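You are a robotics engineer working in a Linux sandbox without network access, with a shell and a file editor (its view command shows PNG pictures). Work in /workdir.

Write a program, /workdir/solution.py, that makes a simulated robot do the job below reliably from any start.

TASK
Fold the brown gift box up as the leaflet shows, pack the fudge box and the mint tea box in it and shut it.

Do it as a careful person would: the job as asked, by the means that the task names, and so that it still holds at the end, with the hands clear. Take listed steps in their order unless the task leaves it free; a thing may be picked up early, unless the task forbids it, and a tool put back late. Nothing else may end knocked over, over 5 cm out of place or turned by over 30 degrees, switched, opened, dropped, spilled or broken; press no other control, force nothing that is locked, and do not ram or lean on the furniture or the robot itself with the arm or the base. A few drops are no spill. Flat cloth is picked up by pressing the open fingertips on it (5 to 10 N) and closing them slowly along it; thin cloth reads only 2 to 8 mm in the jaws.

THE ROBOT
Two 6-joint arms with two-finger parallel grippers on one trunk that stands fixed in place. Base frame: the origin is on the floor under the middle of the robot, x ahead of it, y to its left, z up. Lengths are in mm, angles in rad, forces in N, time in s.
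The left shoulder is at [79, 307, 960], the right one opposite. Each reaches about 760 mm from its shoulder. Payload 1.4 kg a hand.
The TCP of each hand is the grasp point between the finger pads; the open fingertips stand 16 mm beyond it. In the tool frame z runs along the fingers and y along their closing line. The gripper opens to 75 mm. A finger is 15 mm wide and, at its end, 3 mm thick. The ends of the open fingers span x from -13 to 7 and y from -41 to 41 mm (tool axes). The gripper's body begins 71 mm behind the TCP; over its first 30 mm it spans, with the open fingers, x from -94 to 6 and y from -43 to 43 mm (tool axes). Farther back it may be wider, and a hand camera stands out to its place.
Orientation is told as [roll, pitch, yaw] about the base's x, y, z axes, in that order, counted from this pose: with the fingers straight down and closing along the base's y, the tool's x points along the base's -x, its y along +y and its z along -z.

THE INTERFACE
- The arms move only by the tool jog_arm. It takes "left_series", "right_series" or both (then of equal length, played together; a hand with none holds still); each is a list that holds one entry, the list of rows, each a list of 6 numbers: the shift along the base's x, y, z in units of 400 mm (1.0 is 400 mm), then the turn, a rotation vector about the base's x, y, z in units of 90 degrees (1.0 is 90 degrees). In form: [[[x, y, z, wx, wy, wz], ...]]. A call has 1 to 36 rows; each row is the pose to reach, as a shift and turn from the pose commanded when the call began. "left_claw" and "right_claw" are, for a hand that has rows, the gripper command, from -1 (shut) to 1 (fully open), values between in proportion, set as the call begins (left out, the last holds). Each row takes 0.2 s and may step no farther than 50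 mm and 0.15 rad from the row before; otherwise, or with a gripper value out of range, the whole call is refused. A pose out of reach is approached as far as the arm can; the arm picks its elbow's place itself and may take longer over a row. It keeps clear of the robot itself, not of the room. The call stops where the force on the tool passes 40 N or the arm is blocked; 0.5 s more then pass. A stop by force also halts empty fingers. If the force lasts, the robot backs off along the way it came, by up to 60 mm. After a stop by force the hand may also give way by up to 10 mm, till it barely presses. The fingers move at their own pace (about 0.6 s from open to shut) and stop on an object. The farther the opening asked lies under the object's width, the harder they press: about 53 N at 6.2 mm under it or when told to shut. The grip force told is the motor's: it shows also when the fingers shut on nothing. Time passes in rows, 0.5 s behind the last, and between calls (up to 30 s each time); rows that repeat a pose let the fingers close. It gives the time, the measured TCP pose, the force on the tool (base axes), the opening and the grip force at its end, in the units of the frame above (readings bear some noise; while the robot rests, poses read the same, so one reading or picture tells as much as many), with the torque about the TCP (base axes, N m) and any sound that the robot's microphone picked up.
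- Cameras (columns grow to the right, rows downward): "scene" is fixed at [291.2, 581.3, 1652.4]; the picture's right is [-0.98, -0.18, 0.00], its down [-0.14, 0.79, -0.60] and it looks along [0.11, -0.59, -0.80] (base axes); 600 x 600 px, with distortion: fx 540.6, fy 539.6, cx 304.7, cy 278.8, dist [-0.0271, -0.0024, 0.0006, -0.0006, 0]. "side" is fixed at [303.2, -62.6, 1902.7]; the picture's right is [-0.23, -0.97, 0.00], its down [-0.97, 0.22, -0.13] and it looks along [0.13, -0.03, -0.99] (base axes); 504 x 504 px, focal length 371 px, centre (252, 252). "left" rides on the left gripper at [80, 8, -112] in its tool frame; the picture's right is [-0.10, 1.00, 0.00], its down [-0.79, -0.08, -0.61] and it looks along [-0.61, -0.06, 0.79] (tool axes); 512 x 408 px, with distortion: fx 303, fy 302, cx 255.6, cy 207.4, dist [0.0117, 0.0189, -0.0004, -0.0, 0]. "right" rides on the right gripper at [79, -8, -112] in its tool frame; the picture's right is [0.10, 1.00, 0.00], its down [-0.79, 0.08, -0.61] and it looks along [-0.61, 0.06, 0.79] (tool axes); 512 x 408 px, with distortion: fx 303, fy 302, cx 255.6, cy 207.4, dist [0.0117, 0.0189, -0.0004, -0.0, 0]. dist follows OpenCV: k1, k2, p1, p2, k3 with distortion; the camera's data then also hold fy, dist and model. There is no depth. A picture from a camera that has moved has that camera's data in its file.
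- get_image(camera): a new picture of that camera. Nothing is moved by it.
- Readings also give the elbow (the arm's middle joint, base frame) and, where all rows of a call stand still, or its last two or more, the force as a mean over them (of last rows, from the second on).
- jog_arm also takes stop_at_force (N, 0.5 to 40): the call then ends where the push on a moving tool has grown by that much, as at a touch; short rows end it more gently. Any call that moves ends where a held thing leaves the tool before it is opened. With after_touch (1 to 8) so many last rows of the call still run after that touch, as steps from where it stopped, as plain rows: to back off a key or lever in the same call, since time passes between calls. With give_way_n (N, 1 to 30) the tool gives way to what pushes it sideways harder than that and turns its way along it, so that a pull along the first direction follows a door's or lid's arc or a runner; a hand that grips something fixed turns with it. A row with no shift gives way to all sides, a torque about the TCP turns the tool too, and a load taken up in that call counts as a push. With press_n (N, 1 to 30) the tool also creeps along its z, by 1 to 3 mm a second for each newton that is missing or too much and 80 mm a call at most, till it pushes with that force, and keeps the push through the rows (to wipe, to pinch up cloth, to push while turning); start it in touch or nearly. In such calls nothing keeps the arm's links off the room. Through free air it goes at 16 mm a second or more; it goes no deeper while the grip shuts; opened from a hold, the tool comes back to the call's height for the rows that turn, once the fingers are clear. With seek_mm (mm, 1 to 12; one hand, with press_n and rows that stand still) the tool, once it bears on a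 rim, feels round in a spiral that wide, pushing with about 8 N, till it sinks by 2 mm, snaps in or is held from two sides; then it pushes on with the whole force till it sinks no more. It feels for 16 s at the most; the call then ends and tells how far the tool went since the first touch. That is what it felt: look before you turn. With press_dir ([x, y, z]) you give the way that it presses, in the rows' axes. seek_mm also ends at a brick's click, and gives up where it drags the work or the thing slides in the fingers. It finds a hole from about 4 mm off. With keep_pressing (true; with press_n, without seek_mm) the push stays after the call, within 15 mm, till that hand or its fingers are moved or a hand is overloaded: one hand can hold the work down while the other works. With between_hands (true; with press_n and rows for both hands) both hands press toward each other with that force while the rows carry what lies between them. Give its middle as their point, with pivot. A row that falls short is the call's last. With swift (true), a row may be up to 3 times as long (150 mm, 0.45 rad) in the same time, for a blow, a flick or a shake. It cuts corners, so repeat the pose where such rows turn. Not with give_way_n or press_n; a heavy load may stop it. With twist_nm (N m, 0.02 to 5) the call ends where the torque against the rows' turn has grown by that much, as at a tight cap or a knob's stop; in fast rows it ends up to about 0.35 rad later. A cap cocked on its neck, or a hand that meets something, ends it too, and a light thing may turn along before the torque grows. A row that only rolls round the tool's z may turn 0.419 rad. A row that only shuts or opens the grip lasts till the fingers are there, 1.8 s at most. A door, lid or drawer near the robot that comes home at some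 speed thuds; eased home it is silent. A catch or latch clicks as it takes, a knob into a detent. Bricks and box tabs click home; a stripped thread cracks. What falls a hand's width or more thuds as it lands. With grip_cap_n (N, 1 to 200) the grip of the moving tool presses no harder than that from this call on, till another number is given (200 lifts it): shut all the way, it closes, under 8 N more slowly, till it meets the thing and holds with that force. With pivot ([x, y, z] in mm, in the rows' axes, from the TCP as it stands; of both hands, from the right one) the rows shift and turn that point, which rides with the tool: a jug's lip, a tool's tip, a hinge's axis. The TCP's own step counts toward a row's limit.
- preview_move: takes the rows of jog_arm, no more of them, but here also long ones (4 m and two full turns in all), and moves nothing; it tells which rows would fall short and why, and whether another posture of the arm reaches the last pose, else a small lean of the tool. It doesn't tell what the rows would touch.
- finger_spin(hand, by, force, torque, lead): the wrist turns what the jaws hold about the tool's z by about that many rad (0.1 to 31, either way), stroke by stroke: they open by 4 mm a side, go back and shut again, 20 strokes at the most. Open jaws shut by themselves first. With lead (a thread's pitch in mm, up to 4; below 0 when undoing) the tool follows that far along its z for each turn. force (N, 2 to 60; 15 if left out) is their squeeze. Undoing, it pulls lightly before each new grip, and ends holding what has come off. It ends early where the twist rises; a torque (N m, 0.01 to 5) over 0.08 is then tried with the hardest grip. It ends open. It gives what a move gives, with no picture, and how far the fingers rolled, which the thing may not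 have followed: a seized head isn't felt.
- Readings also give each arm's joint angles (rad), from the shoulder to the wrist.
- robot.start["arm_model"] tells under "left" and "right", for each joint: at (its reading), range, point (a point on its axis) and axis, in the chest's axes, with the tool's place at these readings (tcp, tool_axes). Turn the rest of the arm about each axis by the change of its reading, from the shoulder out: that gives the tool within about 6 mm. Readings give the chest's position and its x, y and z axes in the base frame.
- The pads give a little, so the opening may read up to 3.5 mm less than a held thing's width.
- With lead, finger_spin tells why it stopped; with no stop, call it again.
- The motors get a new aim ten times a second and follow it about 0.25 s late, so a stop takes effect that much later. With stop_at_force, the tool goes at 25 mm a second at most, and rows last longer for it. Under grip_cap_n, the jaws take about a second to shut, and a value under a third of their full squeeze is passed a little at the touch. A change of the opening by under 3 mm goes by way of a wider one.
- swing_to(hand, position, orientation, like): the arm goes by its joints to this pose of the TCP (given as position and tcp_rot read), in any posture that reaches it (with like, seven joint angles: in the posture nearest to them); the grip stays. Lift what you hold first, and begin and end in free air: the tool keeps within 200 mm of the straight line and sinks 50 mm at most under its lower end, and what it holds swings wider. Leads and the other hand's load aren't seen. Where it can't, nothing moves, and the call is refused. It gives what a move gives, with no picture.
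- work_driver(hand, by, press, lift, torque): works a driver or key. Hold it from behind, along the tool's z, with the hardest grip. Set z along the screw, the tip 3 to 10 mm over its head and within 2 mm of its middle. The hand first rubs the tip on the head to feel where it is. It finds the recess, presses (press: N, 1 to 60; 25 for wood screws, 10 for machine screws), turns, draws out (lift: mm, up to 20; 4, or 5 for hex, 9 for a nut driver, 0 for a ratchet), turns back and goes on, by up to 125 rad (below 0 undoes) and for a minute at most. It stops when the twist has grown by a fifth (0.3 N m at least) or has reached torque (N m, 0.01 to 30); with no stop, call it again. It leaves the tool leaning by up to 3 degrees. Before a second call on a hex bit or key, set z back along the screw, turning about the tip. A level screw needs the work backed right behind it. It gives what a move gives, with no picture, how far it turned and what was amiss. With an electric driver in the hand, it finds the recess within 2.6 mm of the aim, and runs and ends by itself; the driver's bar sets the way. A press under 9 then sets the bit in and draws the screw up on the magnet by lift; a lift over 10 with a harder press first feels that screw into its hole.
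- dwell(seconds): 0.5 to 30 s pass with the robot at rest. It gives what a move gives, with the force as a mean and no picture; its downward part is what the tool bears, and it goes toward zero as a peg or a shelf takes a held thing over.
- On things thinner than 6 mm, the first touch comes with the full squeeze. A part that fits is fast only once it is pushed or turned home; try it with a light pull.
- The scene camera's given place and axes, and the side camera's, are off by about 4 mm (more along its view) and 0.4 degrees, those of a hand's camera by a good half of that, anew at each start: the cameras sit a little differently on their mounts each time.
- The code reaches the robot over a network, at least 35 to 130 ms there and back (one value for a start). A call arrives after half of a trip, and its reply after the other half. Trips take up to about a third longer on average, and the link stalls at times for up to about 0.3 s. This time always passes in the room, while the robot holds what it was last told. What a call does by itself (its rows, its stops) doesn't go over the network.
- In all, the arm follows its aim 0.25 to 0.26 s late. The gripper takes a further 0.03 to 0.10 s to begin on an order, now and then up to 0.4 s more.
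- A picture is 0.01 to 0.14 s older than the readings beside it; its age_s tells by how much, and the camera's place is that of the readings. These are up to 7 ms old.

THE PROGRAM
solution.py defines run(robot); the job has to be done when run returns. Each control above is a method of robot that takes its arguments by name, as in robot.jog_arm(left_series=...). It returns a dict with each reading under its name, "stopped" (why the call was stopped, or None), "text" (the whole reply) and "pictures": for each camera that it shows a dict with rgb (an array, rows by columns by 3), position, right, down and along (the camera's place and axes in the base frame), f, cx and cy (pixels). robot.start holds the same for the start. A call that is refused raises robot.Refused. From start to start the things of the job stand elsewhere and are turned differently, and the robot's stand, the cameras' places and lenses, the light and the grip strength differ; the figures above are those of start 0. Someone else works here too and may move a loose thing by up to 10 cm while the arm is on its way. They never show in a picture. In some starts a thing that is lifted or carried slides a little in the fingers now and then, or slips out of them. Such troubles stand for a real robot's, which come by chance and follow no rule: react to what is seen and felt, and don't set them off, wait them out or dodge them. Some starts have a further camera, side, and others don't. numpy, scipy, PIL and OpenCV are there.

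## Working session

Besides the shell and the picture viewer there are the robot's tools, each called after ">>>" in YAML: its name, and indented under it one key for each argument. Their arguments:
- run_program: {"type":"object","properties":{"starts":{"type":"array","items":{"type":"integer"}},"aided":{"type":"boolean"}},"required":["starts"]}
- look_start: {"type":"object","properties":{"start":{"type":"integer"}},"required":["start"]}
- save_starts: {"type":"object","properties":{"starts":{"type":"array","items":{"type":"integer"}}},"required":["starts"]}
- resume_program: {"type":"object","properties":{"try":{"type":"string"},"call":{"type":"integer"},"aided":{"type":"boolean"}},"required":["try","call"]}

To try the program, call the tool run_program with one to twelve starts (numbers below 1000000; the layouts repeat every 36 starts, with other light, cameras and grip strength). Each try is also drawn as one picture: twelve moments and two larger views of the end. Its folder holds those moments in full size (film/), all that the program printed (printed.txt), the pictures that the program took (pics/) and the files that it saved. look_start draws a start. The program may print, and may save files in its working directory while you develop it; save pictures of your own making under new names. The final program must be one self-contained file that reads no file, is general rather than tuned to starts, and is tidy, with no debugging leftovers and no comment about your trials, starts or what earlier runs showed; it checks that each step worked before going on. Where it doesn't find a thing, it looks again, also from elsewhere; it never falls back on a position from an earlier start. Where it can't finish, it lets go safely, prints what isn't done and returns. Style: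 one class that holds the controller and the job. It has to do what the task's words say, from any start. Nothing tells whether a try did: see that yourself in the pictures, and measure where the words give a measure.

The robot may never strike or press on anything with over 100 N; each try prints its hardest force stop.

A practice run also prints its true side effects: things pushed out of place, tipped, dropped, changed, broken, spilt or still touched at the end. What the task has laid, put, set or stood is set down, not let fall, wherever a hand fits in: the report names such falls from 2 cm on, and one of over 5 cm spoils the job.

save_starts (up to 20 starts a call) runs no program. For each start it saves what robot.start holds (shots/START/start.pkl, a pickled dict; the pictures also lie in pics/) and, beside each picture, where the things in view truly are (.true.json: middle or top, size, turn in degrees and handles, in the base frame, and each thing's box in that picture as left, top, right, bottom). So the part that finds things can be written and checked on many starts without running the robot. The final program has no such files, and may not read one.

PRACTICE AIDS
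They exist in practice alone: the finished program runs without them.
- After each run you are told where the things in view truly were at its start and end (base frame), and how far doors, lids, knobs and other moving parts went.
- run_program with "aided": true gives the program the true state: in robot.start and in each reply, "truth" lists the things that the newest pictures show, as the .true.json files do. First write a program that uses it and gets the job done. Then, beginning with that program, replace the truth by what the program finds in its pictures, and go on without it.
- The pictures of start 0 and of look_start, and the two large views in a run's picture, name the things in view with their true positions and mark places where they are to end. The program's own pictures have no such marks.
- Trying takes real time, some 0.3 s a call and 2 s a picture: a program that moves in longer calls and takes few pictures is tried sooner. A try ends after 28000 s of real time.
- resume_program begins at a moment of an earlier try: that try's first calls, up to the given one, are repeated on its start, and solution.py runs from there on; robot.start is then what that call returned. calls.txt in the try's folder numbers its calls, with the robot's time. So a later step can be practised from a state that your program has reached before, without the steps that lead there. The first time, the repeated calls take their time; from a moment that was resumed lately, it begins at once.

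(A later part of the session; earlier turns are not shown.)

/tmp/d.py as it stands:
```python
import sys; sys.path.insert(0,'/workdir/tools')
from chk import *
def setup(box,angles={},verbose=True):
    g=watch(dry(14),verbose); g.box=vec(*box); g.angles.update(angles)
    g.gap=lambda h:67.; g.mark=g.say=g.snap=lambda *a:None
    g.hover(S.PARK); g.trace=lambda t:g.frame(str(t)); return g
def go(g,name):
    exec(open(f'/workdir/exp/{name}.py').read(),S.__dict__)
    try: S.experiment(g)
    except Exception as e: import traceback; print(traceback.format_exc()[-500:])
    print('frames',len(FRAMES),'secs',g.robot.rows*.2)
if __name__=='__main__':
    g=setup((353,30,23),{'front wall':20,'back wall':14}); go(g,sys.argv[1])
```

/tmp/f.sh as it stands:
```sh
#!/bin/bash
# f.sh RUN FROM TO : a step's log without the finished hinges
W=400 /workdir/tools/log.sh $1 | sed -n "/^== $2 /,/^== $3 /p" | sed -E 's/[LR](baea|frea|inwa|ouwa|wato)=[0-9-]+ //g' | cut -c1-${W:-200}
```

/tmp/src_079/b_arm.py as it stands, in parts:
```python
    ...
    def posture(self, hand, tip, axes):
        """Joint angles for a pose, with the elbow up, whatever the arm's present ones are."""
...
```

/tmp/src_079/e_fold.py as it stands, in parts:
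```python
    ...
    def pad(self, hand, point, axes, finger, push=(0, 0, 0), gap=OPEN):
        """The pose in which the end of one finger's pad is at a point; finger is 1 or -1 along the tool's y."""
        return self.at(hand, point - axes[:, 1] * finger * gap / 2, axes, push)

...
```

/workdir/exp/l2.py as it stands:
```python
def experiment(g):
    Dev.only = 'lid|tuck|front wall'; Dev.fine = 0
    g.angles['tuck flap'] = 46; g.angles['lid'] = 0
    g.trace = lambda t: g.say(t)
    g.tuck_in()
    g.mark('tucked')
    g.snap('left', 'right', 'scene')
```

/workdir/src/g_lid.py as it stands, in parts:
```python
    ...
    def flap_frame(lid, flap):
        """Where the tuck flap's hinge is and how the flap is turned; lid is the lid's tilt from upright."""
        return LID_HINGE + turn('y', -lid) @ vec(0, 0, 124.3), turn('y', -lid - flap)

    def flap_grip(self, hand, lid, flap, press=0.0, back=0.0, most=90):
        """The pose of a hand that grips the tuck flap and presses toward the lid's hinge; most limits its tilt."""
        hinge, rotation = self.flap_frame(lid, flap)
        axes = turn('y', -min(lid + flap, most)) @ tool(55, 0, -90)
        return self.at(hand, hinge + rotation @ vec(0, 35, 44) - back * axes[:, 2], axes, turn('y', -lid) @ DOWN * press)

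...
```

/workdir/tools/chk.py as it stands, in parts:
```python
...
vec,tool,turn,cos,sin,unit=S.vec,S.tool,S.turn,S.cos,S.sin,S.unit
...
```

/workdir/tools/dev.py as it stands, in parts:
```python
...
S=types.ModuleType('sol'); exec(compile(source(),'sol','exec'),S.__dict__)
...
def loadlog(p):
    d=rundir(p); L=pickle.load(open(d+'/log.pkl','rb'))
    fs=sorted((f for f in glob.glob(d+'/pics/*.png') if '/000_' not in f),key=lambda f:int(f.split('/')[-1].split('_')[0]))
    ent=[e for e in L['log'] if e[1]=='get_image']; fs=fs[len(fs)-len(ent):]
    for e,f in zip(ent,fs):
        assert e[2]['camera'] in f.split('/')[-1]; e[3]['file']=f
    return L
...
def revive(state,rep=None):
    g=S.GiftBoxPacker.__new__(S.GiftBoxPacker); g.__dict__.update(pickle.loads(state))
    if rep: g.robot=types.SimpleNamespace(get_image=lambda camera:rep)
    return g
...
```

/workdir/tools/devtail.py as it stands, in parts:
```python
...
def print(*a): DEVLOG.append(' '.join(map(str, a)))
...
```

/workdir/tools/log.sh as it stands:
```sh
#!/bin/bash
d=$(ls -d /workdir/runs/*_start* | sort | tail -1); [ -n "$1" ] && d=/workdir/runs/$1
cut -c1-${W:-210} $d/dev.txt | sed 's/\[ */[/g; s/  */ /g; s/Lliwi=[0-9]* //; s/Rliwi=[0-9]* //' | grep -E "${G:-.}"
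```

```bash
cd /workdir && for r in runs/076_* runs/079_*; do r=$(basename $r); echo "-- $r"; W=400 /tmp/f.sh $r 16 end | grep -E "EST|lid held|flap |upright" | awk '/upright/{print; exit} {print}' | sed -E 's/#[0-9]+ //; s/ a[0-9]+ / /; s/ g[0-9.]+//; s/frwa=[0-9]+ //; s/, 74[0-9]\]/]/; s/ d\[[^]]*\]//' | awk 'NR<=5{print} {l=$0; p=q; q=$0} END{print p; print l}' | cut -c1-110; done
```

```text
-- 076_start1
 tuck the flap in and shut the lid f[411, 45, 753]-1/0 m[412, -37, 753]174/0
EST 0.64 [403.9 -1.9 -1.2] | bawa=87 box[403, 4]-2/0
lid held R[70 34 234] e[-2 -1 0] F[-2 -1 1] | bawa=87 box[403, 4]-2/0
flap bent 74 R[5 34 203] e[0 -1 2] F[-1 2 7] | bawa=87 li=10 tufl=67 box[401, 3]-1/0
flap b R[3 34 173] e[3 3 3] F[0 0 5] | bawa=87 li=9 tufl=92 box[401, 3]-1/0
flap 4.5 R[4 35 163] e[3 4 1] F[-2 2 6] | bawa=87 li=10 tufl=108 box[401, 3]-1/0
upright R[23 34 172] e[3 3 4] F[-1 1 3] | bawa=87 tufl=103 box[401, 3]-1/0
-- 076_start12
 tuck the flap in and shut the lid f[409, 40, 753]178/0 m[412, -43, 753]178/0
EST 0.57 [403.3 -3.1 -1.1] | bawa=86 box[401, -1]-1/0
lid held R[71 35 232] e[-2 0 -2] F[-5 -1 0] | bawa=86 li=2 box[400, -3]-1/0
flap bent 74 R[6 36 202] e[1 1 0] F[0 2 5] | bawa=86 li=12 tufl=64 box[399, -4]-1/0
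flap b R[6 35 179] e[6 4 9] F[0 2 6] | bawa=87 li=9 tufl=79 box[399, -4]-1/0
flap 4.5 R[6 36 165] e[4 5 3] F[-3 2 5] | bawa=87 li=10 tufl=101 box[399, -4]-1/0
upright R[24 36 172] e[5 5 4] F[-2 1 3] | bawa=87 tufl=100 box[399, -4]-1/0
-- 076_start23
 tuck the flap in and shut the lid f[409, 40, 753]-2/0 m[411, -46, 753]-3/0
EST 0.53 [405. 0.1 -2.2] | bawa=86 box[402, -3]-2/0
lid held R[72 34 234] e[0 -1 -1] F[-2 -1 1] | bawa=86 box[400, -2]-3/0
flap bent 72 R[7 35 205] e[2 0 3] F[1 1 6] | bawa=86 li=13 tufl=64 box[398, -3]-1/0
flap b R[5 33 181] e[6 2 11] F[0 1 5] | bawa=86 li=11 tufl=77 box[398, -3]-1/0
flap 5.5 R[5 34 165] e[4 3 3] F[-1 1 5] | bawa=86 li=12 tufl=105 box[398, -3]-1/0
upright R[22 34 169] e[3 3 1] F[-1 0 3] | bawa=86 li=4 tufl=110 box[398, -3]-1/0
-- 076_start28


-- 076_start3
 tuck the flap in and shut the lid f[415, 44, 753]-179/0 m[414, -34, 753]-8/0
EST 0.65 [402.5 -2.7 -0.2] | bawa=86 box[409, 6]0/0
lid held R[72 34 235] e[0 -1 0] F[5 -2 5] | bawa=86 li=2 box[408, 6]0/0
flap bent 76 R[4 34 204] e[0 -1 4] F[0 2 6] | bawa=87 li=13 tufl=67 box[406, 4]1/0
flap b R[3 34 171] e[2 3 2] F[1 1 4] | bawa=87 li=11 tufl=96 box[406, 4]1/0
flap 4.5 R[6 35 164] e[4 4 3] F[-1 1 6] | bawa=87 li=11 tufl=109 box[406, 4]1/0
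upright R[23 34 171] e[2 3 4] F[-1 2 2] | bawa=87 li=2 tufl=107 box[406, 4]1/0
-- 076_start32


-- 076_start5


-- 076_start9
 tuck the flap in and shut the lid f[398, 41, 753]0/0 m[402, -39, 753]-180/0
EST 0.75 [398.4 -5.7 0.4] | bawa=87 box[392, 1]0/0
lid held R[73 35 232] e[1 0 -3] F[-3 2 3] | bawa=87 li=2 box[392, 1]0/0
flap bent 76 R[5 36 200] e[1 1 0] F[0 2 4] | bawa=87 li=15 tufl=63 box[391, 0]1/0
flap b R[5 35 178] e[5 4 9] F[-1 1 6] | bawa=87 li=13 tufl=71 box[391, 0]1/0
flap 6.0 R[5 35 163] e[3 4 2] F[-1 0 6] | bawa=87 li=14 tufl=103 box[391, 0]1/0
upright R[24 35 170] e[4 4 2] F[-2 0 3] | bawa=87 li=5 tufl=104 box[391, 0]1/0
-- 079_start0
 tuck the flap in and shut the lid f[413, 32, 753]-180/0 m[419, -47, 753]-2/0
EST 0.39 [410.8 -5.7 2.3] | bawa=90 box[412, -8]-1/0
lid held R[71 34 229] e[-1 -1 -6] F[1 -1 2] | bawa=90 li=-2 box[411, -12]2/0
flap bent 74 R[4 35 199] e[-1 0 -2] F[0 1 7] | bawa=90 li=12 tufl=61 box[409, -14]3/0
flap a R[6 35 194] e[1 4 -2] F[-2 1 7] | bawa=90 li=12 tufl=62 box[409, -14]3/0
flap 7.0 R[4 34 164] e[3 3 2] F[-1 0 6] | bawa=90 li=12 tufl=106 box[409, -13]3/0
upright R[23 34 169] e[3 3 2] F[-2 1 4] | bawa=90 li=3 tufl=107 box[409, -13]3/0
-- 079_start12
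 tuck the flap in and shut the lid f[409, 42, 753]180/0 m[413, -42, 753]179/0
EST 0.58 [404.8 -1.2 -1.4] | bawa=86 box[402, 1]-2/0
lid held R[71 33 234] e[-1 -2 -1] F[4 -2 5] | bawa=86 box[401, 1]-2/0
flap bent 74 R[5 34 202] e[0 -1 1] F[1 1 5] | bawa=86 li=12 tufl=65 box[399, 0]-1/0
flap a R[5 34 197] e[1 3 1] F[-1 3 5] | bawa=86 li=11 tufl=68 box[399, 0]-1/0
flap 4.5 R[5 34 163] e[3 3 1] F[-1 2 6] | bawa=86 li=10 tufl=105 box[399, 0]-1/0
upright R[22 35 170] e[2 4 2] F[0 0 4] | bawa=86 li=2 tufl=103 box[399, 0]-1/0
-- 079_start18
 tuck the flap in and shut the lid f[405, 45, 753]-2/0 m[408, -39, 753]179/0
EST 0.66 [399.6 0.9 -1.2] | bawa=86 box[397, 4]-1/0
lid held R[72 34 233] e[0 -1 -2] F[-3 1 3] | bawa=86 li=2 box[397, 4]-1/0
flap bent 74 R[4 37 201] e[-1 2 -1] F[0 0 5] | bawa=87 li=15 tufl=61 box[395, 3]0/0
flap a R[7 35 196] e[2 4 0] F[-3 2 6] | bawa=87 li=13 tufl=64 box[395, 3]0/0
flap 5.5 R[4 34 163] e[3 3 1] F[0 0 4] | bawa=87 li=14 tufl=100 box[396, 4]0/0
upright R[23 34 169] e[3 3 1] F[-1 0 3] | bawa=87 li=4 tufl=102 box[396, 4]0/0
-- 079_start19
 tuck the flap in and shut the lid f[401, 45, 753]178/0 m[396, -39, 753]179/0
EST 0.70 [401.1 -1.6 -1.4] | bawa=87 box[393, 4]-1/0
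lid held R[71 34 235] e[-1 -1 0] F[-4 2 0] | bawa=87 box[392, 4]-2/0
flap bent 70 R[6 34 206] e[0 -1 2] F[-1 2 5] | bawa=88 li=12 tufl=61 box[390, 3]0/0
flap a R[8 34 202] e[3 3 3] F[0 2 7] | bawa=88 li=11 tufl=62 box[390, 3]0/0
flap 5.5 R[3 34 163] e[3 3 1] F[-1 0 4] | bawa=88 li=12 tufl=110 box[390, 3]0/0
upright R[22 34 169] e[3 3 1] F[-1 0 3] | bawa=88 li=3 tufl=111 box[390, 3]0/0
-- 079_start23
 tuck the flap in and shut the lid f[407, 41, 753]-3/0 m[405, -43, 753]-1/0
EST 0.42 [393.7 3. -2. ] | bawa=91 box[399, 0]-2/0
lid held R[71 37 233] e[-1 2 -2] F[-2 1 1] | bawa=91 li=-2 tufl=-2 box[397, 1]-3/0
flap bent 72 R[7 36 205] e[2 1 2] F[0 2 6] | bawa=91 li=11 tufl=60 box[396, 0]-2/0
flap a R[7 35 196] e[2 4 -2] F[-1 2 7] | bawa=91 li=15 tufl=56 box[396, 0]-2/0
flap 7.0 R[1 33 160] e[1 2 -3] F[-1 0 6] | bawa=91 li=31 tufl=38 box[396, 0]-1/0
upright R[13 39 144] e[-6 8 -24] F[-2 0 3] | bawa=91 li=37 tufl=32 box[398, 0]-1/0
-- 079_start28
 tuck the flap in and shut the lid f[405, 41, 753]-2/0 m[408, -44, 753]-2/0
EST 0.56 [402.2 -1.6 -2.6] | bawa=86 box[402, -3]-2/0
lid held R[72 34 235] e[-1 -1 1] F[0 2 4] | bawa=86 li=2 box[400, -2]-3/0
flap bent 68 R[4 32 207] e[-2 -3 1] F[1 1 6] | bawa=88 li=10 tufl=60 box[398, -2]-2/0
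flap a R[6 34 197] e[1 3 -4] F[0 1 5] | bawa=88 li=14 tufl=55 box[398, -2]-2/0
flap 4.5 R[-1 35 154] e[-1 4 -9] F[0 -1 4] | bawa=91 li=29 tufl=34 box[399, -1]-2/0
upright R[15 36 155] e[-3 5 -14] F[-1 0 1] | bawa=91 li=26 tufl=35 box[400, -1]-1/0
-- 079_start32
 tuck the flap in and shut the lid f[407, 44, 753]177/0 m[404, -40, 753]-4/0
EST 0.65 [400.1 0. -2.8] | bawa=88 box[398, 3]-3/0
lid held R[72 34 229] e[0 -1 -6] F[0 0 1] | bawa=88 box[397, 3]-3/0
flap bent 74 R[3 36 198] e[-2 0 -3] F[0 1 6] | bawa=88 li=15 tufl=60 box[394, 2]-2/0
flap a R[6 35 195] e[2 4 -1] F[-2 3 5] | bawa=88 li=13 tufl=63 box[394, 2]-2/0
flap 6.5 R[5 34 162] e[3 3 0] F[0 0 7] | bawa=88 li=14 tufl=104 box[395, 3]-2/0
upright R[22 33 168] e[2 2 0] F[-1 0 4] | bawa=88 li=6 tufl=106 box[395, 3]-2/0
-- 079_start5
 tuck the flap in and shut the lid f[410, 45, 753]0/0 m[415, -35, 753]179/0
EST 0.63 [401.6 -1.4 -1.3] | bawa=86 box[403, 7]0/0
lid held R[73 35 233] e[0 0 -2] F[-3 -1 0] | bawa=86 box[402, 7]-1/0
flap bent 72 R[6 36 203] e[1 1 0] F[0 0 5] | bawa=87 li=15 tufl=60 box[400, 6]0/0
flap a R[7 34 198] e[2 3 1] F[0 2 6] | bawa=87 li=14 tufl=61 box[400, 6]0/0
flap 7.0 R[4 35 163] e[3 4 1] F[-1 0 7] | bawa=88 li=15 tufl=108 box[400, 6]0/0
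upright R[23 33 169] e[3 2 1] F[-2 0 4] | bawa=88 li=6 tufl=111 box[400, 6]0/0
```

```bash
cd /workdir && sed -n '1,235p' src/c_eye.py
```

```text
    # ------------------------------------------------------------------ the cameras

    def look(self, name):
        """A new picture with its camera's true place, and what its colours say about each pixel."""
        picture = self.robot.get_image(camera=name)['pictures'][name]
        axes = Rotation.from_matrix(np.c_[picture['right'], picture['down'], picture['along']]).as_matrix()
        view = SimpleNamespace(
            name=name, position=np.array(picture['position']), axes=axes, centre=vec(picture['cx'], picture['cy']),
            focal=vec(picture['f'], picture.get('fy', picture['f'])), lens=picture.get('dist', np.zeros(5)))
        if name in HANDS:
            view.joints = self.joints(name)
            tip, axes = self.chain(name, self.motors(name))[:2]
            view.tip, view.tool, _ = self.true_pose(name)
            view.position = view.tip + view.tool @ (axes.T @ (view.position - tip) + self.arms[name].camera_shift)
            view.axes = view.tool @ axes.T @ view.axes
        else:
            view.tip = view.position
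            view = self.shifted(view, self.fixed[name])
        red, green, blue = np.log(cv2.GaussianBlur(picture['rgb'].astype(np.float32), (0, 0), 0.7) + 4).transpose(2, 0, 1)
        warm, light, tint = red - blue, (red + green + blue) / 3, green - red
        view.clear = self.clear_of_arms(view, light.shape)
        if name not in self.tones:
            seen = view.clear & self.draw(view, [self.rectangle(300, 750, -450, 450)], light.shape)
            seen &= light > np.percentile(light[seen], 35) if seen.any() else False
            grey = seen & (warm < np.percentile(warm[seen], 15) + 0.15) if seen.any() else view.clear
            self.tones[name] = [np.median(layer[grey]) for layer in (warm, light, tint)]
        warm, view.light, view.tint = (layer - tone for layer, tone in zip((warm, light, tint), self.tones[name]))
        colour = np.clip(view.light + 2.4, 0, 1)
        view.items = dict(zip(ITEMS, ((-2 * view.tint - np.clip(warm, 0, 1.1)) * colour > 0.16, view.tint * colour > 0.11)))
        view.warm = warm + 0.55 * np.clip(view.light, -0.9, 0)
        lit = view.clear & (view.light > -1.15)
        view.card = np.clip((view.warm - 0.22) / 0.14, -1, 1) * lit
        return view

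    @staticmethod
    def shifted(view, change):
        """The view after its hand, or a fixed camera, has shifted and turned a little."""
        view, spin = copy(view), expm(change[3:])
        view.position = view.tip + change[:3] + spin @ (view.position - view.tip)
        view.axes = spin @ view.axes
        return view

    @staticmethod
    def project(view, points):
        """Pixels of points, and their depths."""
        seen = (points - view.position) @ view.axes
        depth = seen[..., 2]
        flat = seen[..., :2] / np.maximum(depth, 5)[..., None]
        square = np.minimum((flat ** 2).sum(-1, keepdims=True), 1.5)
        flat = flat * (1 + square * (view.lens[0] + square * view.lens[1]))
        return flat * view.focal + view.centre, depth

    @staticmethod
    def rectangle(x0, x1, y0, y1):
        return np.array([(x0, y0, TABLE), (x1, y0, TABLE), (x1, y1, TABLE), (x0, y1, TABLE)], float)

    def draw(self, view, polygons, shape=None):
        """The pixels that these polygons cover."""
        mask = np.zeros(view.card.shape if shape is None else shape, np.uint8)
        for polygon in polygons:
            if np.linalg.norm(polygon[2] - polygon[0]) > 400:
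                polygon = np.linspace(polygon, np.roll(polygon, -1, 0), 20, False, axis=1).reshape(-1, 3)
            pixels, depth = self.project(view, polygon)
            if (depth > 10).sum() > 2:
                cv2.fillPoly(mask, [np.round(pixels[depth > 10] * 8).astype(np.int32)], 1, shift=3)
        return mask > 0

    def cover(self, view, solid, mask=None):
        """Marks the pixels that a convex solid covers."""
        mask = np.zeros(view.card.shape, np.uint8) if mask is None else mask
        pixels, depth = self.project(view, solid)
        if (depth > 10).sum() > 2:
            cv2.fillConvexPoly(mask, cv2.convexHull(np.round(pixels[depth > 10] * 8).astype(np.int32)), 1, shift=3)
        return mask > 0

    def clear_of_arms(self, view, shape):
        """The pixels that the robot's trunk, arms and fingers leave free."""
        mask = np.zeros(shape, np.uint8)
        self.cover(view, np.array([(x, y, z) for x in (-120, 25, 152) for y in range(-450, 451, 60) for z in TRUNK]), mask)
        for hand in HANDS:
            tip, axes, _ = self.true_pose(hand)
            _, _, axis, point = self.chain(hand, self.joints(hand))
            solids = [np.r_[FINGER * (1, 0, 1), FINGER][[0, 1, 2, k, 6, 7, 8, 9, k + 7, 13]] * (1, s, 1)
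                      + (0, s * self.gap(hand) / 2, 0) for s in (1, -1) for k in (2, 3, 4, 5)]
            solids.append(np.array([(x, y, z) for x in (-94, 6) for y in (-46, 46) for z in (-85, -115)]))
            for solid in solids:
                self.cover(view, tip + solid @ axes.T, mask)
            if hand == view.name:
                continue
            wrist, camera = tip + axes @ vec(-44, 0, -125), tip + axes @ vec(80, 0, -128)
            elbow = point[2] + 55 * unit(np.cross(point[3] - point[2], axis[2]) * np.sign(axis[2] @ np.cross(
                point[2] - point[1], point[3] - point[2])))
            for start, end, radius in ((point[0], point[1], 60), (point[1], point[2], 48), (point[2], elbow, 52),
                                       (elbow, point[3], 42), (point[3], wrist, 42), (wrist, camera, 12),
                                       (camera, camera, 26), (point[4], point[4] + 40 * SIDE[hand] * axis[4], 42)):
                for pixel, depth in zip(*self.project(view, np.linspace(start, end, 10))):
                    if depth > radius:
                        cv2.circle(mask, tuple(map(int, pixel)), int(view.focal[0] * radius / depth), 1, -1)
        return cv2.dilate(mask, np.ones((11, 11) if view.name in HANDS else (5, 5))) == 0

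    def from_above(self, view, layer, height=0.0):
        """A picture's layer as a map of the plane at this height over the table."""
        pixels, depth = self.project(view, np.dstack([MAP_X, MAP_Y, np.full_like(MAP_X, TABLE + height)]))
        pixels = np.where(depth[..., None] > 20, pixels, -9).astype(np.float32)
        return cv2.remap(layer.astype(np.float32), pixels[..., 0], pixels[..., 1], cv2.INTER_LINEAR)

    @staticmethod
    def search(evidence, outlines, margin, yaws):
        """The x, y and yaw at which a shape, with a margin of something else round it, fits a map best."""
        half = int(max(np.abs(outline).max() for outline in outlines) * 1.1 / CELL) + margin + 2
        best = -np.inf, None
        for yaw in yaws:
            inside = np.zeros((2 * half + 1,) * 2, np.uint8)
            for outline in outlines:
                cells = (outline[:, :2] @ turn('z', yaw)[:2, :2].T)[:, ::-1] / CELL + half
                cv2.fillPoly(inside, [np.round(cells * 8).astype(np.int32)], 1, shift=3)
            around = cv2.dilate(inside, np.ones((2 * margin + 1,) * 2)) - inside
            kernel = (inside / inside.sum() - around / max(around.sum(), 1)).astype(np.float32) / 2
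            score = cv2.filter2D(evidence.astype(np.float32), -1, kernel, borderType=cv2.BORDER_CONSTANT)
            cell = np.unravel_index(score.argmax(), score.shape)
            if score[cell] > best[0]:
                best = score[cell], vec(MAP_X[cell], MAP_Y[cell], yaw)
        return best

    @staticmethod
    def climb(score, x, steps, rounds=4):
        """Pattern search for the best score, with steps that halve."""
        best = score(x)
        for steps in (np.diag(steps) / 2 ** k for k in range(rounds)):
            for _ in range(12):
                before = best
                for step in np.r_[steps, -steps]:
                    value = score(x + step)
                    if value > best:
                        best, x = value, x + step
                if best == before:
                    break
        return x

    def find_edges(self, view, polygons, reach):
        """Points along the polygons' outline, and how far off the edge of card lies from each."""
        corners = np.vstack(polygons)
        offsets = np.cumsum([0] + [len(polygon) for polygon in polygons])
        following = np.concatenate([np.roll(np.arange(a, b), -1) for a, b in zip(offsets, offsets[1:])])
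        counts = (np.linalg.norm(corners[following] - corners, axis=1) // 6).astype(int)
        first = np.repeat(np.arange(len(corners)), counts)
        share = np.concatenate([(np.arange(n) + 0.5) / n for n in counts if n])[:, None]
        blend = np.zeros((len(first), len(corners)))
        np.put_along_axis(blend, np.c_[first, following[first]], np.c_[1 - share, share], 1)
        pixels, depth = self.project(view, blend @ corners)
        along = self.project(view, blend @ corners + 0.01 * (corners[following] - corners)[first])[0] - pixels
        normal = along[:, ::-1] * (1, -1) / (np.linalg.norm(along, axis=1, keepdims=True) + 1e-9)

        def sample(layer, distances, outside=0.0):
            spots = pixels[:, None] + normal[:, None] * np.asarray(distances)[:, None]
            return map_coordinates(layer.astype(np.float32), [spots[..., 1], spots[..., 0]], order=1, cval=outside)

        covered = self.draw(view, polygons)
        normal *= np.sign(sample(covered, [-2.5]) - sample(covered, [2.5]))
        keep = (depth > 40) & (sample(covered, [2.5, 5]).max(1) < 0.1) & (sample(view.clear, [-4, 0, 4]).min(1) > 0.9)
        blend, pixels, normal = blend[keep], pixels[keep], normal[keep]
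        distances = np.arange(-reach - 3, reach + 3.1, 0.5)
        card, warm, light, clear = (sample(layer, distances) for layer in (view.card, view.warm, view.light, view.clear))
        inner, outer = slice(4, -8), slice(8, -4)
        score = (np.minimum(warm[:, inner], 0.5) - np.maximum(warm[:, outer], 0)) * 3
        score += np.clip(light[:, inner] - light[:, outer], 0, 0.6) * 1.5
        score *= (card[:, :-12] > 0.2) & (card[:, 12:] < 0.1) & (clear[:, :-12] > 0.9) & (clear[:, 12:] > 0.9)
        distances = distances[6:-6]
        peak = score.max(1, keepdims=True, initial=0)
        weight = np.clip(score - 0.6 * peak, 0, None) * (np.abs(distances - distances[score.argmax(1)][:, None]) < 2)
        offset = (weight * distances).sum(1) / (weight.sum(1) + 1e-9)
        return blend, normal, (pixels * normal).sum(1) + offset, peak[:, 0] > 0.35

    def match(self, scene, x, spread, reaches, slack=None):
        """Fits x so that each outline in scene(x), a list of (view, polygons), lies on the edges seen.

        Gives x, what the pictures tell about it (inverse covariance) and the share of the outline found.
        """
        count = len(x)
        slack = [1e-3] * len(scene(x)) if slack is None else slack
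        prior = np.diag(np.r_[spread, np.repeat(slack, 2)] ** -2.0)
        start, change = x, np.zeros(len(prior))
        for reach in reaches:
            edges = [self.find_edges(view, polygons, reach) for view, polygons in scene(x)]
            found = np.concatenate([edge[3] for edge in edges])

            def misses(x):
                return np.concatenate([(self.project(view, blend @ np.vstack(polygons))[0] * normal).sum(1) - target
                                       for (view, polygons), (blend, normal, target, _) in zip(scene(x), edges)])

            miss = misses(x)
            slope = np.zeros((len(miss), len(prior)))
            slope[:, :count] = np.array([(misses(x + step) - miss) / step.sum() for step in np.diag(spread) / 100]).T
            rows = np.cumsum([0] + [len(edge[3]) for edge in edges])
            for i, edge in enumerate(edges):
                slope[rows[i]:rows[i + 1], count + 2 * i:count + 2 * i + 2] = edge[1]
            miss = miss - slope[:, :count] @ change[:count]
            for i in range(6):
                weight = 0.3 * found / (1 + ((miss + slope @ change) / max(reach / (2 + i), 0.7)) ** 2)
                told = slope.T @ (slope * weight[:, None])
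                change = -np.linalg.solve(told + prior, slope.T @ (weight * miss))
            x = start + change[:count]
        hits = found & (np.abs(miss + slope @ change) < 1.5)
        return x, told[:count, :count], hits.sum() / (len(hits) + 15)

    # ------------------------------------------------------------------ the things on the table

    def panels(self, box=None, angles=None, level=1.5):
        """The outlines of the box's panels in the base frame; level is the depth within the card."""
        x, y, yaw = self.box if box is None else box
        angles = {**self.angles, **(angles or {})}
        frames, outlines = {None: (turn('z', yaw), vec(x, y, TABLE + 1.5))}, []
        for name, (parent, point, axis, outline) in PANELS.items():
            rotation, shift = frames[parent]
            fold, point = expm(vec(*axis, 0) * np.radians(angles[name])), vec(*point, 0)
            frames[name] = rotation, shift = rotation @ fold, shift + rotation @ (point - fold @ point)
            outlines.append(np.c_[outline, np.full(len(outline), level - 1.5)] @ rotation.T + shift)
        return outlines

    def find_blank(self, views):
        """Finds the flat blank and gives how sure that is."""
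        weights = [0.4 if view.name in HANDS else 1.0 for view in views]
        maps = [weight * self.from_above(view, view.card * (view.warm < 0.66)) for weight, view in zip(weights, views)]
        evidence = sum(maps) / np.maximum(sum(np.abs(layer) for layer in maps), 0.4)
        flat = [np.array(panel[3], float) for panel in PANELS.values()]
        score, box = self.search(evidence, flat, 4, np.arange(-180, 180, 5))
        self.box, _, _ = self.match(lambda box: [(view, self.panels(box, level=3)) for view in views], box,
                                    vec(20, 20, 5), (8, 5, 3, 3), [30 if view.name in HANDS else 3 for view in views])
        return score

    def align_fixed(self, views):
        """Sets each fixed camera so that it sees the flat blank where it is taken to be."""
        flat = self.panels(level=3)
        for view in views:
            change, _, support = self.match(lambda x: [(self.shifted(view, x), flat)], np.zeros(6),
```

```bash
cd /workdir && cat tools/show.py /tmp/m.py /tmp/l2.py; ls runs/079_start23/pics | tail -32 | tr '\n' ' '
```

```text
"""show.py RUN regex cols width [zoom] : logged pictures with the model drawn on"""
import sys,re; sys.path.insert(0,'/workdir/tools')
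from chk import *
run=sys.argv[1]
if run=='last': run=sorted(glob.glob('/workdir/runs/*'))[-1].split('/')[-1]
L=loadlog(run); ims=[]; zoom=float(sys.argv[5]) if len(sys.argv)>5 else 1; ov=len(sys.argv)<7
E=[e for e in L['log'] if e[1]=='get_image']
for i,e in enumerate(E):
    if not re.search(sys.argv[2],f"{e[0]}_{e[2]['camera']}"): continue
    g,v=viewof(e); im=v.rgb[...,::-1].copy(); im=(255*(im/255.)**.8).astype(np.uint8); k=2
    im=cv2.resize(im,None,fx=k,fy=k,interpolation=cv2.INTER_CUBIC)
    nxt=next((x for x in E[i+1:] if x[0]>e[0] and not all(y[1]=='get_image' for y in L['log'] if e[0]<=y[0]<=x[0])),None)
    if ov:
        for P in g.panels(level=3):
            q,d=g.project(v,P)
            if d.min()>10: cv2.polylines(im,[np.round((q*k+(k-1)/2)*8).astype(np.int32)],True,(255,255,0),1,cv2.LINE_AA,3)
    H,W=im.shape[:2]
    c=(g.project(v,v.tip if v.name in S.HANDS else vec(g.box[0],g.box[1],780))[0]*k); w=W/zoom; h=w*.8
    x0=int(np.clip(c[0]-w/2,0,W-w)); y0=int(np.clip(c[1]-h/2,0,max(H-h,0))); im=im[y0:y0+int(h),x0:x0+int(w)]
    if v.name in S.HANDS: im=im[::-1,::-1]
    im=cv2.resize(im,(800,640)); cv2.putText(im,f'{e[0]} {v.name}',(6,30),0,1,(255,255,0),2); ims.append(im)
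sheet(ims,int(sys.argv[3]),int(sys.argv[4])); print(run,len(ims))
import sys,re; sys.path.insert(0,'/workdir/tools')
from chk import *
L=loadlog(sys.argv[1]); ims=[]
for e in L['log']:
    if e[1]!='get_image' or not re.search(sys.argv[2],f"{e[0]}_{e[2]['camera']}"): continue
    g,v=viewof(e); im=v.rgb[...,::-1].astype(float)*.7
    im[v.items['fudge box']]+=(80,0,120); im[v.items['mint tea box']]+=(0,120,0); im[~v.clear]+=(90,0,0); im[v.light>.35]+=(0,60,60); im=im.clip(0,255).astype(np.uint8)
    for n,p in g.items.items():
        if v.name in S.HANDS:
            x,f=g.fit_item(n,v,lambda x:g.item_corners(n,x),p,(16,16,8))
            if f: print(e[0],n,p,x,round(f,2)); cv2.drawContours(im,cv2.findContours(np.uint8(g.cover(v,g.item_corners(n,x))),0,1)[0],-1,(255,255,0),1)
    ims.append(cv2.resize(im,(512,408)))
sheet(ims,3,430)
import sys; sys.path.insert(0,'/tmp')
from d import *
import chk
A={'front wall':88,'back wall':88}
for h in S.HANDS: A.update({h+' outer wall':90,h+' wall top':80,h+' inner wall':100,h+' front ear':90,h+' back ear':90,h+' lid wing':87})
for box,lid,flap in (((400,0,0),0,0),((386,20,6),0,0),((414,-20,-6),0,0),((370,0,0),20,70),((400,0,0),40,80),((400,0,0),3,60)):
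    print(box,lid,flap); g=setup(box,{**A,'lid':lid,'tuck flap':flap}); g.astray=lambda h:0; g.wait=lambda s:0; g.check_card=lambda h:0; g.miss=lambda h:np.zeros(3)
    g.trace=lambda t:print('   ',t) if 'bent' in t else 0
    class R(dict):
        def __getitem__(s,k): return 2. if 'gripper_force' in k else dict.__getitem__(s,k)
    p=g.play
    def play(*a,**k): p(*a,**k); g.reading=R(g.reading)
    g.play=play
    chk.panelpts=lambda g,a:{}
    try: g.bend_flap('right'); g.take_lid('left'); g.lower_lid('left'); g.press_shut('right'); g.park()
    except Exception as e: import traceback; print(traceback.format_exc()[-300:])
604_left.json 604_left.png 605_right.json 605_right.png 606_scene.json 606_scene.png 607_side.json 607_side.png 609_left.json 609_left.png 610_right.json 610_right.png 611_scene.json 611_scene.png 612_side.json 612_side.png 630_left.json 630_left.png 631_right.json 631_right.png 632_scene.json 632_scene.png 633_side.json 633_side.png 635_left.json 635_left.png 636_right.json 636_right.png 637_scene.json 637_scene.png 638_side.json 638_side.png 
```

```bash
cd /workdir && sed -n '235,410p' src/c_eye.py; python3 tools/show.py 079_start23 '^5(1[3-9]|2[01])_' 4 480
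```

```text
            change, _, support = self.match(lambda x: [(self.shifted(view, x), flat)], np.zeros(6),
                                            vec(5, 5, 5, 0.008, 0.008, 0.008), (8, 5, 3, 3))
            if support > 0.3:
                self.fixed[view.name] = self.fixed[view.name] + change

    def learn_errors(self, view, sightings):
        """Learns from a hand's picture of the flat blank how its readings are off. Gives whether it fitted."""
        arm, flat = self.arms[view.name], self.panels(level=3)
        _, _, jacobian, effect = self.error_model(view.name, view.joints)
        play = jacobian @ jacobian.T * np.radians(0.2) ** 2 + np.diag(vec(0.5, 0.5, 0.5, 0.002, 0.002, 0.002) ** 2)
        doubt = effect @ arm.doubt @ effect.T + play
        spread, change = np.sqrt(np.diag(doubt)), np.zeros(6)
        if spread[3:].max() > 0.015:
            def overlap(x):
                inside = self.draw(self.shifted(view, x), flat)
                return 2 * view.card[inside].sum() - view.card[cv2.dilate(np.uint8(inside), np.ones((21, 21))) > 0].sum()

            change = self.climb(overlap, change, spread, 3)
        change, told, support = self.match(lambda x: [(self.shifted(view, x), flat)], change, 2 * spread, (14, 8, 5, 3, 3))
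        if support < 0.6:
            return False
        sightings.append((effect, effect @ arm.errors + change, np.linalg.solve(np.eye(6) + told @ play, told)))
        trust = np.ones(len(sightings))
        for _ in range(8):
            arm.doubt = np.linalg.inv(np.diag(HIDDEN ** -2.0) + sum(
                share * effect.T @ weight @ effect for share, (effect, _, weight) in zip(trust, sightings)))
            arm.errors = arm.doubt @ sum(
                share * effect.T @ weight @ seen for share, (effect, seen, weight) in zip(trust, sightings))
            trust = [1 / (1 + (seen - effect @ arm.errors) @ weight @ (seen - effect @ arm.errors) / 15)
                     for effect, seen, weight in sightings]
        return trust[-1] > 0.3

    def learn_fingertips(self, hand, views):
        """Finds where the camera sits against the open fingertips, from their corners in its pictures."""
        view, arm = views[-1], self.arms[hand]
        light = np.percentile([other.light for other in views], 70, axis=0).astype(np.float32)
        corners = np.array([(APEX[0], s * (self.gap(hand) / 2 + APEX[1]), 0) for s in (1, -1)]) @ view.tool.T + view.tip
        seen = []
        for x, y in self.project(view, corners)[0].astype(int):
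            window = cv2.resize(np.exp(light[y - 22:y + 22, x - 22:x + 22]), None, fx=4, fy=4, interpolation=cv2.INTER_CUBIC)
            dark = window < (np.median(window[:30]) + np.percentile(window[-30:], 10)) / 2
            labels = cv2.connectedComponents(np.uint8(dark))[1]
            rows, columns = np.nonzero(labels == np.bincount(labels[-1], labels[-1] > 0).argmax())
            top = rows < rows.min() + 8
            seen.append(vec(columns[top].mean(), rows[top].mean()) / 4 + (x - 22.375, y - 22.375))

        def miss(shift):
            return (self.project(view, corners - view.tool @ shift)[0] - seen).ravel()

        slope = np.array([miss(step) - miss(np.zeros(3)) for step in np.eye(3)]).T
        shift = -np.linalg.solve(slope.T @ slope + 0.1 * np.eye(3), slope.T @ miss(np.zeros(3)))
        if np.abs(shift).max() < 7 and np.abs(miss(shift)).max() < 2.5:
            arm.camera_shift = arm.camera_shift + shift
            arm.errors[15:18] -= shift

    def map_room(self, views):
        """Finds the table's edges, and the left front corner and the turn of the leaflet that stands on it."""
        seen = [self.from_above(view, view.clear) > 0.99 for view in views]
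        grey = sum(self.from_above(view, (view.card < -0.3) * 2.0 - 1) * mask for view, mask in zip(views, seen))
        grey = np.clip(grey / np.maximum(sum(seen), 1), -0.6, 0.6) - 0.05
        grey[self.footprint(self.panels(), 10)] = 0.5

        def best_run(profile):
            total = np.r_[0, np.cumsum(profile)]
            return np.unravel_index(np.triu(total[None] - total[:, None]).argmax(), (len(total),) * 2)

        front, back = best_run(grey[:, np.abs(MAP_Y[0]) < 350].sum(1))
        right, left = best_run(grey[front:front + int(350 / CELL)].sum(0))
        self.table = MAP_X[front, 0], MAP_X[back - 1, 0], MAP_Y[0, right], MAP_Y[0, left - 1]

        rises, counts = np.zeros_like(MAP_X), np.zeros_like(MAP_X)
        for view in views:
            paper = self.from_above(view, view.light + 0.5 * view.warm)
            usable = self.from_above(view, view.clear & (view.card < 0.7)) > 0.99
            usable = usable[:-3] & usable[3:]
            rises[1:-2] += (np.clip(paper[3:] - paper[:-3], 0, 0.35) - 0.12) * usable
            counts[1:-2] += usable
        rises = np.where(MAP_X > self.table[0] + 250, rises / (counts + 0.5), -0.1)
        rises[self.footprint(self.panels(), 0)] = -0.1
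        strip = np.array([(-4, LEAFLET[0] / 2), (4, LEAFLET[0] / 2), (4, -LEAFLET[0] / 2), (-4, -LEAFLET[0] / 2)])
        _, (x, y, yaw) = self.search(rises, [strip], 0, np.arange(-35, 35, 1.5))
        self.leaflet = vec(x - sin(yaw) * LEAFLET[0] / 2, y + cos(yaw) * LEAFLET[0] / 2, yaw)

    @staticmethod
    def footprint(polygons, margin):
        """The map's cells under these polygons or within the margin of them."""
        mask = np.zeros(MAP_X.shape, np.uint8)
        for polygon in polygons:
            cells = (polygon[:, 1::-1] - (MAP_Y[0, 0], MAP_X[0, 0])) / CELL
            cv2.fillPoly(mask, [np.round(cells * 8).astype(np.int32)], 1, shift=3)
        return cv2.distanceTransform(1 - mask, cv2.DIST_L2, 3) * CELL <= margin

    def leaflet_faces(self):
        """The leaflet's foot and its leaning board."""
        width, depth, height = LEAFLET
        foot = np.array([(0, 0, 0), (depth, 0, 0), (depth, -width, 0), (0, -width, 0)])
        board = np.array([(0, 0, 0), (0.53 * height, 0, height), (0.53 * height, -width, height), (0, -width, 0)])
        return [face @ turn('z', self.leaflet[2]).T + (*self.leaflet[:2], TABLE) for face in (foot, board)]

    def look_at_table(self, names=None):
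        """Pictures in which only what has the bare table behind it counts."""
        views = [self.look(name) for name in names or (*HANDS, *self.fixed)]
        for view in views:
            size = np.ones((13, 13) if view.name in HANDS else (5, 5))
            bare = self.draw(view, [self.rectangle(*self.table)]) & ~self.draw(view, self.leaflet_faces())
            view.clear &= cv2.erode(np.uint8(bare), size) > 0
            view.card = view.card * view.clear * (view.tint > -0.45)
        return views

    def measure(self, *hinges, by=None, views=None, wide=False):
        """Measures where the box stands, as one hand sees it if that is named, and the angles of these hinges.

        Gives the share of the box's outline that was found.
        """
        views = views or self.look_at_table()

        def outlines(x):
            return self.panels(x[:3], dict(zip(hinges, x[3:])))

        def overlap(x):
            polygons = outlines(x)
            return sum(view.card[self.draw(view, polygons)].sum() / (3 if view.name in HANDS else 1) for view in views)

        x = np.r_[self.box, [self.angles[name] for name in hinges]]
        if wide:
            seeds = [x + np.r_[dx, dy, yaw, np.zeros(len(hinges))] for yaw in (-30, -15, 0, 15, 30)
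                     for dx in range(-120, 121, 30) for dy in range(-120, 121, 30)]
            x = max(seeds, key=overlap)
        x = self.climb(overlap, x, np.r_[16, 16, 4, [16] * len(hinges)], 3)
        x, _, support = self.match(lambda x: [(view, polygons) for polygons in [outlines(x)] for view in views], x,
                                   np.r_[5, 5, 2, [6] * len(hinges)], (5, 3, 3),
                                   [0.5 if view.name == by else 3.0 if view.name in HANDS else 0.7 for view in views])
        self.box = x[:3]
        self.angles.update(zip(hinges, x[3:]))
        return support

    def shows(self, views, name, instead):
        """How far the pictures speak for a hinge's supposed angle (1) or for another one instead (-1)."""
        supposed, other = self.panels(), self.panels(angles={name: instead})
        votes = np.concatenate([((self.draw(view, supposed) * 1.0 - self.draw(view, other)) * view.card).ravel()
                                / (3 if view.name in HANDS else 1) for view in views])
        return votes.sum() / (np.abs(votes).sum() + 30)

    @staticmethod
    def item_corners(name, place, height=0.0):
        return (CORNERS * ITEMS[name]) @ turn('z', place[2]).T + (*place[:2], TABLE + height)

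    def spot_item(self, name, views):
        """Where on the table a small box lies in these pictures, or None."""
        maps = [cv2.morphologyEx(self.from_above(view, view.items[name] & view.clear, 15), cv2.MORPH_CLOSE, np.ones((5, 5)))
                for view in views]
        seen = sum(self.from_above(view, view.clear, 15) for view in views)
        evidence = (2 * np.clip(1.5 * sum(maps) / np.maximum(seen, 0.7), 0, 1) - 1) * np.minimum(seen, 1)
        evidence[~self.footprint([self.rectangle(*self.table)], 20)] = -1
        outline = (CORNERS * ITEMS[name])[[0, 2, 6, 4]]
        score, place = self.search(evidence, [outline], 3, np.arange(-90, 90, 6))
        return place if score > 0.4 else None

    def fit_item(self, name, view, corners, x, steps):
        """Fits x so that the solid corners(x) covers a small box in a picture. Also gives how well it does."""
        pixels = cv2.morphologyEx(np.uint8(view.items[name] & view.clear), cv2.MORPH_OPEN, np.ones((3, 3)))
        labels = cv2.connectedComponents(cv2.dilate(pixels, np.ones((15, 15))))[1] * pixels
        votes = np.bincount(labels[self.cover(view, corners(x))], minlength=2)[1:]
        if votes.max() < 100:
            return x, 0.0
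        blob = cv2.findNonZero(np.uint8(np.isin(labels, 1 + np.flatnonzero(votes > 0.1 * votes.max()))))
        shape = cv2.fillConvexPoly(np.zeros_like(pixels), cv2.convexHull(blob), 1) > 0
        known = view.clear & (shape | (view.light < 0.35))
        evidence = (2.0 * shape - 1) * known
        x = self.climb(lambda x: evidence[self.cover(view, corners(x))].sum(), x, steps, 5)
        model = self.cover(view, corners(x))
        return x, (model & shape & known).sum() / ((model | shape) & known).sum()
079_start23 8
```

View /workdir/v/a.png

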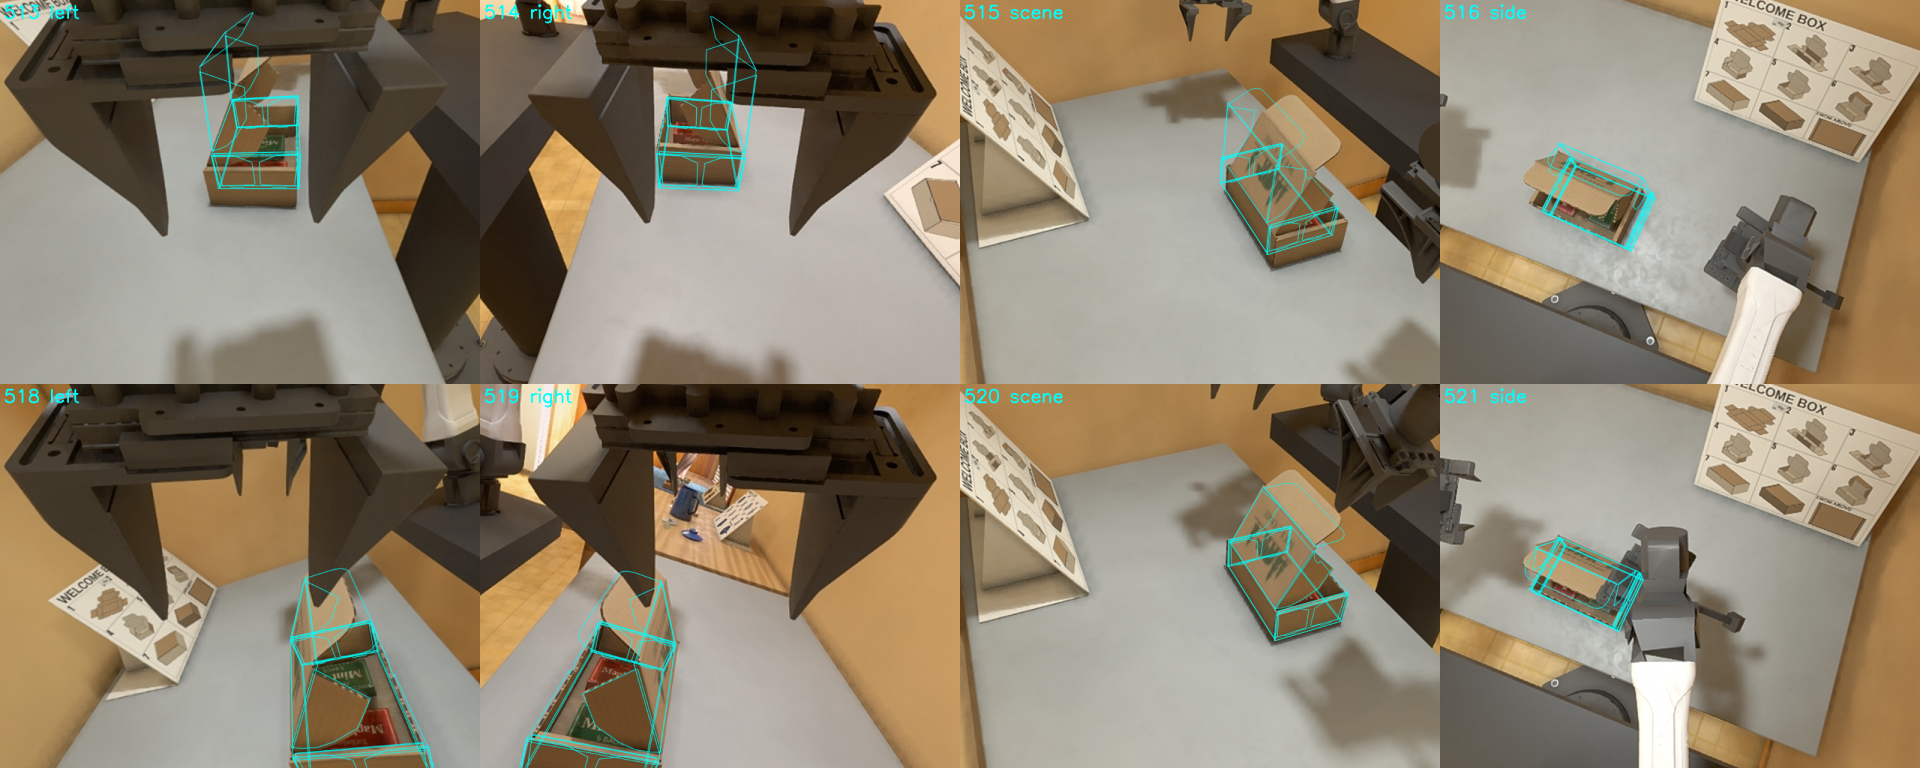

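```bash
cd /workdir && grep -n "def " tools/chk.py; sed -n '/^def viewof/,/^def /p;/^def dry/,/^def /p' tools/chk.py; cat > /tmp/q1.py <<'E'
import sys; sys.path.insert(0,'/tmp')
from d import *
for run in ('079_start28','079_start23','079_start19','079_start5'):
    L=loadlog(run); g=revive(L['marks']['16'][1]); print(run,g.box.round())
    def mx(f): return next((t for t in range(100,30,-1) if g.posture('right',*f(t)[:2]) is not None),0)
    for box in ((400,0,0),(400,0,5),(400,0,-5),(415,0,0),(385,0,0),(400,20,0),(400,-20,0)):
        g.box=vec(*box)
        def pressing(flap,tilt,lid=8,lean=55):
            hinge, rotation = g.flap_frame(lid, flap)
            point, axes = hinge + rotation @ vec(1.5, 35, 39), S.turn('y', -tilt) @ S.tool(lean, 0, -90)
            return g.pad('right', point - 7 * axes[:, 0], axes, 1, (0,0,0), 36)
        print('  ',box,'grip',[mx(lambda t:g.flap_grip('right',lid,t-lid,most=200)) for lid in (-4,9)],'press',[mx(lambda t:pressing(f,t)) for f in (70,90,104)], 'lean',[mx(lambda t:pressing(104,t,lean=l)) for l in (45,50,60,65)])
E
python3 /tmp/q1.py
```

```text
5:def hullpts(P,d=4):
16:def parts(g,hand,q,gap):
28:def polypts(P,d=3):
32:def sh(n): return ''.join(w[0].upper() if w in S.HANDS else w[:2] for w in n.split())
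34:def panelpts(g,angles):
42:def trunk(X): return np.linalg.norm(np.clip(np.c_[X[:,0]-150,np.abs(X[:,2]-825)-15,np.abs(X[:,1])-450],0,None),axis=1).min()
44:def check(g,tag,poses,angles=None,lim=6,qs=None,draw=True):
67:def render(frames=None,views=((-60,25),),w=400,cols=4,span=620,path='/workdir/v/a.png'):
90:def watch(g,verbose=True,panels=True):
93:    def cmd(h,q,push): return q+push@g.true_pose(h,q)[2][:3]/S.STIFFNESS
94:    def thin(ps): return {n:(X if r else X[::4],r) for n,(X,r) in ps.items()}
95:    def p2(paths,gp=None,**o):
98:        def note(k,d,w):
127:    def frame(tag,angles=None): FRAMES.append((tag,g.box.copy(),g.panels(angles=angles),{h:parts(g,h,g.arms[h].aim,gaps[h]) for h in S.HANDS}))
129:def drawparts(g,v,im,hands=S.HANDS,k=1):
139:def cloud(g,h,pose,gap,cmd=False,q=None):
145:def apart(a,b): return (cdist(a.X,b.X)-a.r[:,None]-b.r).min()
146:def ctrunk(a): return (np.linalg.norm(np.clip(np.c_[a.X[:,0]-150,np.abs(a.X[:,2]-825)-15,np.abs(a.X[:,1])-450],0,None),axis=1)-a.r).min()
147:def ctable(a): m=~np.char.startswith(a.n,'tip'); return (a.X[m,2]-a.r[m]).min()-740
148:def cpanel(a,T,skiptip=False):
079_start28 [402.  -1.  -3.]
   (400, 0, 0) grip [79, 78] press [75, 72, 70] lean [73, 71, 69, 67]
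   (400, 0, 5) grip [80, 78] press [75, 73, 71] lean [73, 72, 70, 69]
   (400, 0, -5) grip [79, 78] press [74, 71, 70] lean [73, 71, 68, 65]
   (415, 0, 0) grip [80, 78] press [75, 73, 71] lean [74, 72, 70, 68]
   (385, 0, 0) grip [79, 77] press [74, 71, 69] lean [72, 71, 68, 66]
   (400, 20, 0) grip [80, 78] press [75, 73, 71] lean [74, 72, 69, 67]
   (400, -20, 0) grip [79, 78] press [74, 71, 70] lean [72, 71, 68, 67]
079_start23 [394.   4.  -2.]
   (400, 0, 0) grip [83, 81] press [79, 76, 74] lean [77, 75, 74, 73]
   (400, 0, 5) grip [84, 82] press [80, 77, 75] lean [77, 76, 75, 75]
   (400, 0, -5) grip [83, 81] press [78, 75, 74] lean [77, 75, 72, 71]
   (415, 0, 0) grip [84, 82] press [80, 77, 76] lean [78, 77, 75, 75]
   (385, 0, 0) grip [82, 80] press [78, 75, 73] lean [76, 74, 72, 71]
   (400, 20, 0) grip [84, 82] press [80, 77, 75] lean [78, 77, 74, 74]
   (400, -20, 0) grip [83, 81] press [78, 75, 74] lean [75, 74, 73, 72]
079_start19 [401.  -1.  -1.]
   (400, 0, 0) grip [81, 79] press [76, 73, 72] lean [74, 73, 71, 69]
   (400, 0, 5) grip [82, 80] press [77, 74, 73] lean [74, 74, 72, 71]
   (400, 0, -5) grip [80, 79] press [76, 73, 71] lean [75, 73, 70, 68]
   (415, 0, 0) grip [82, 80] press [77, 75, 73] lean [75, 74, 72, 71]
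   (385, 0, 0) grip [80, 79] press [75, 73, 71] lean [74, 72, 69, 68]
   (400, 20, 0) grip [82, 80] press [77, 74, 73] lean [76, 74, 71, 70]
   (400, -20, 0) grip [80, 79] press [76, 73, 71] lean [73, 72, 70, 69]
079_start5 [402.  -1.  -1.]
   (400, 0, 0) grip [84, 82] press [80, 77, 76] lean [77, 76, 75, 74]
   (400, 0, 5) grip [85, 83] press [81, 78, 77] lean [78, 77, 76, 76]
   (400, 0, -5) grip [83, 82] press [79, 77, 75] lean [78, 76, 74, 72]
   (415, 0, 0) grip [85, 83] press [81, 78, 77] lean [78, 78, 76, 76]
   (385, 0, 0) grip [83, 81] press [79, 76, 74] lean [77, 75, 73, 72]
   (400, 20, 0) grip [85, 83] press [81, 78, 77] lean [79, 78, 76, 75]
   (400, -20, 0) grip [83, 81] press [79, 76, 75] lean [76, 75, 74, 74]
```

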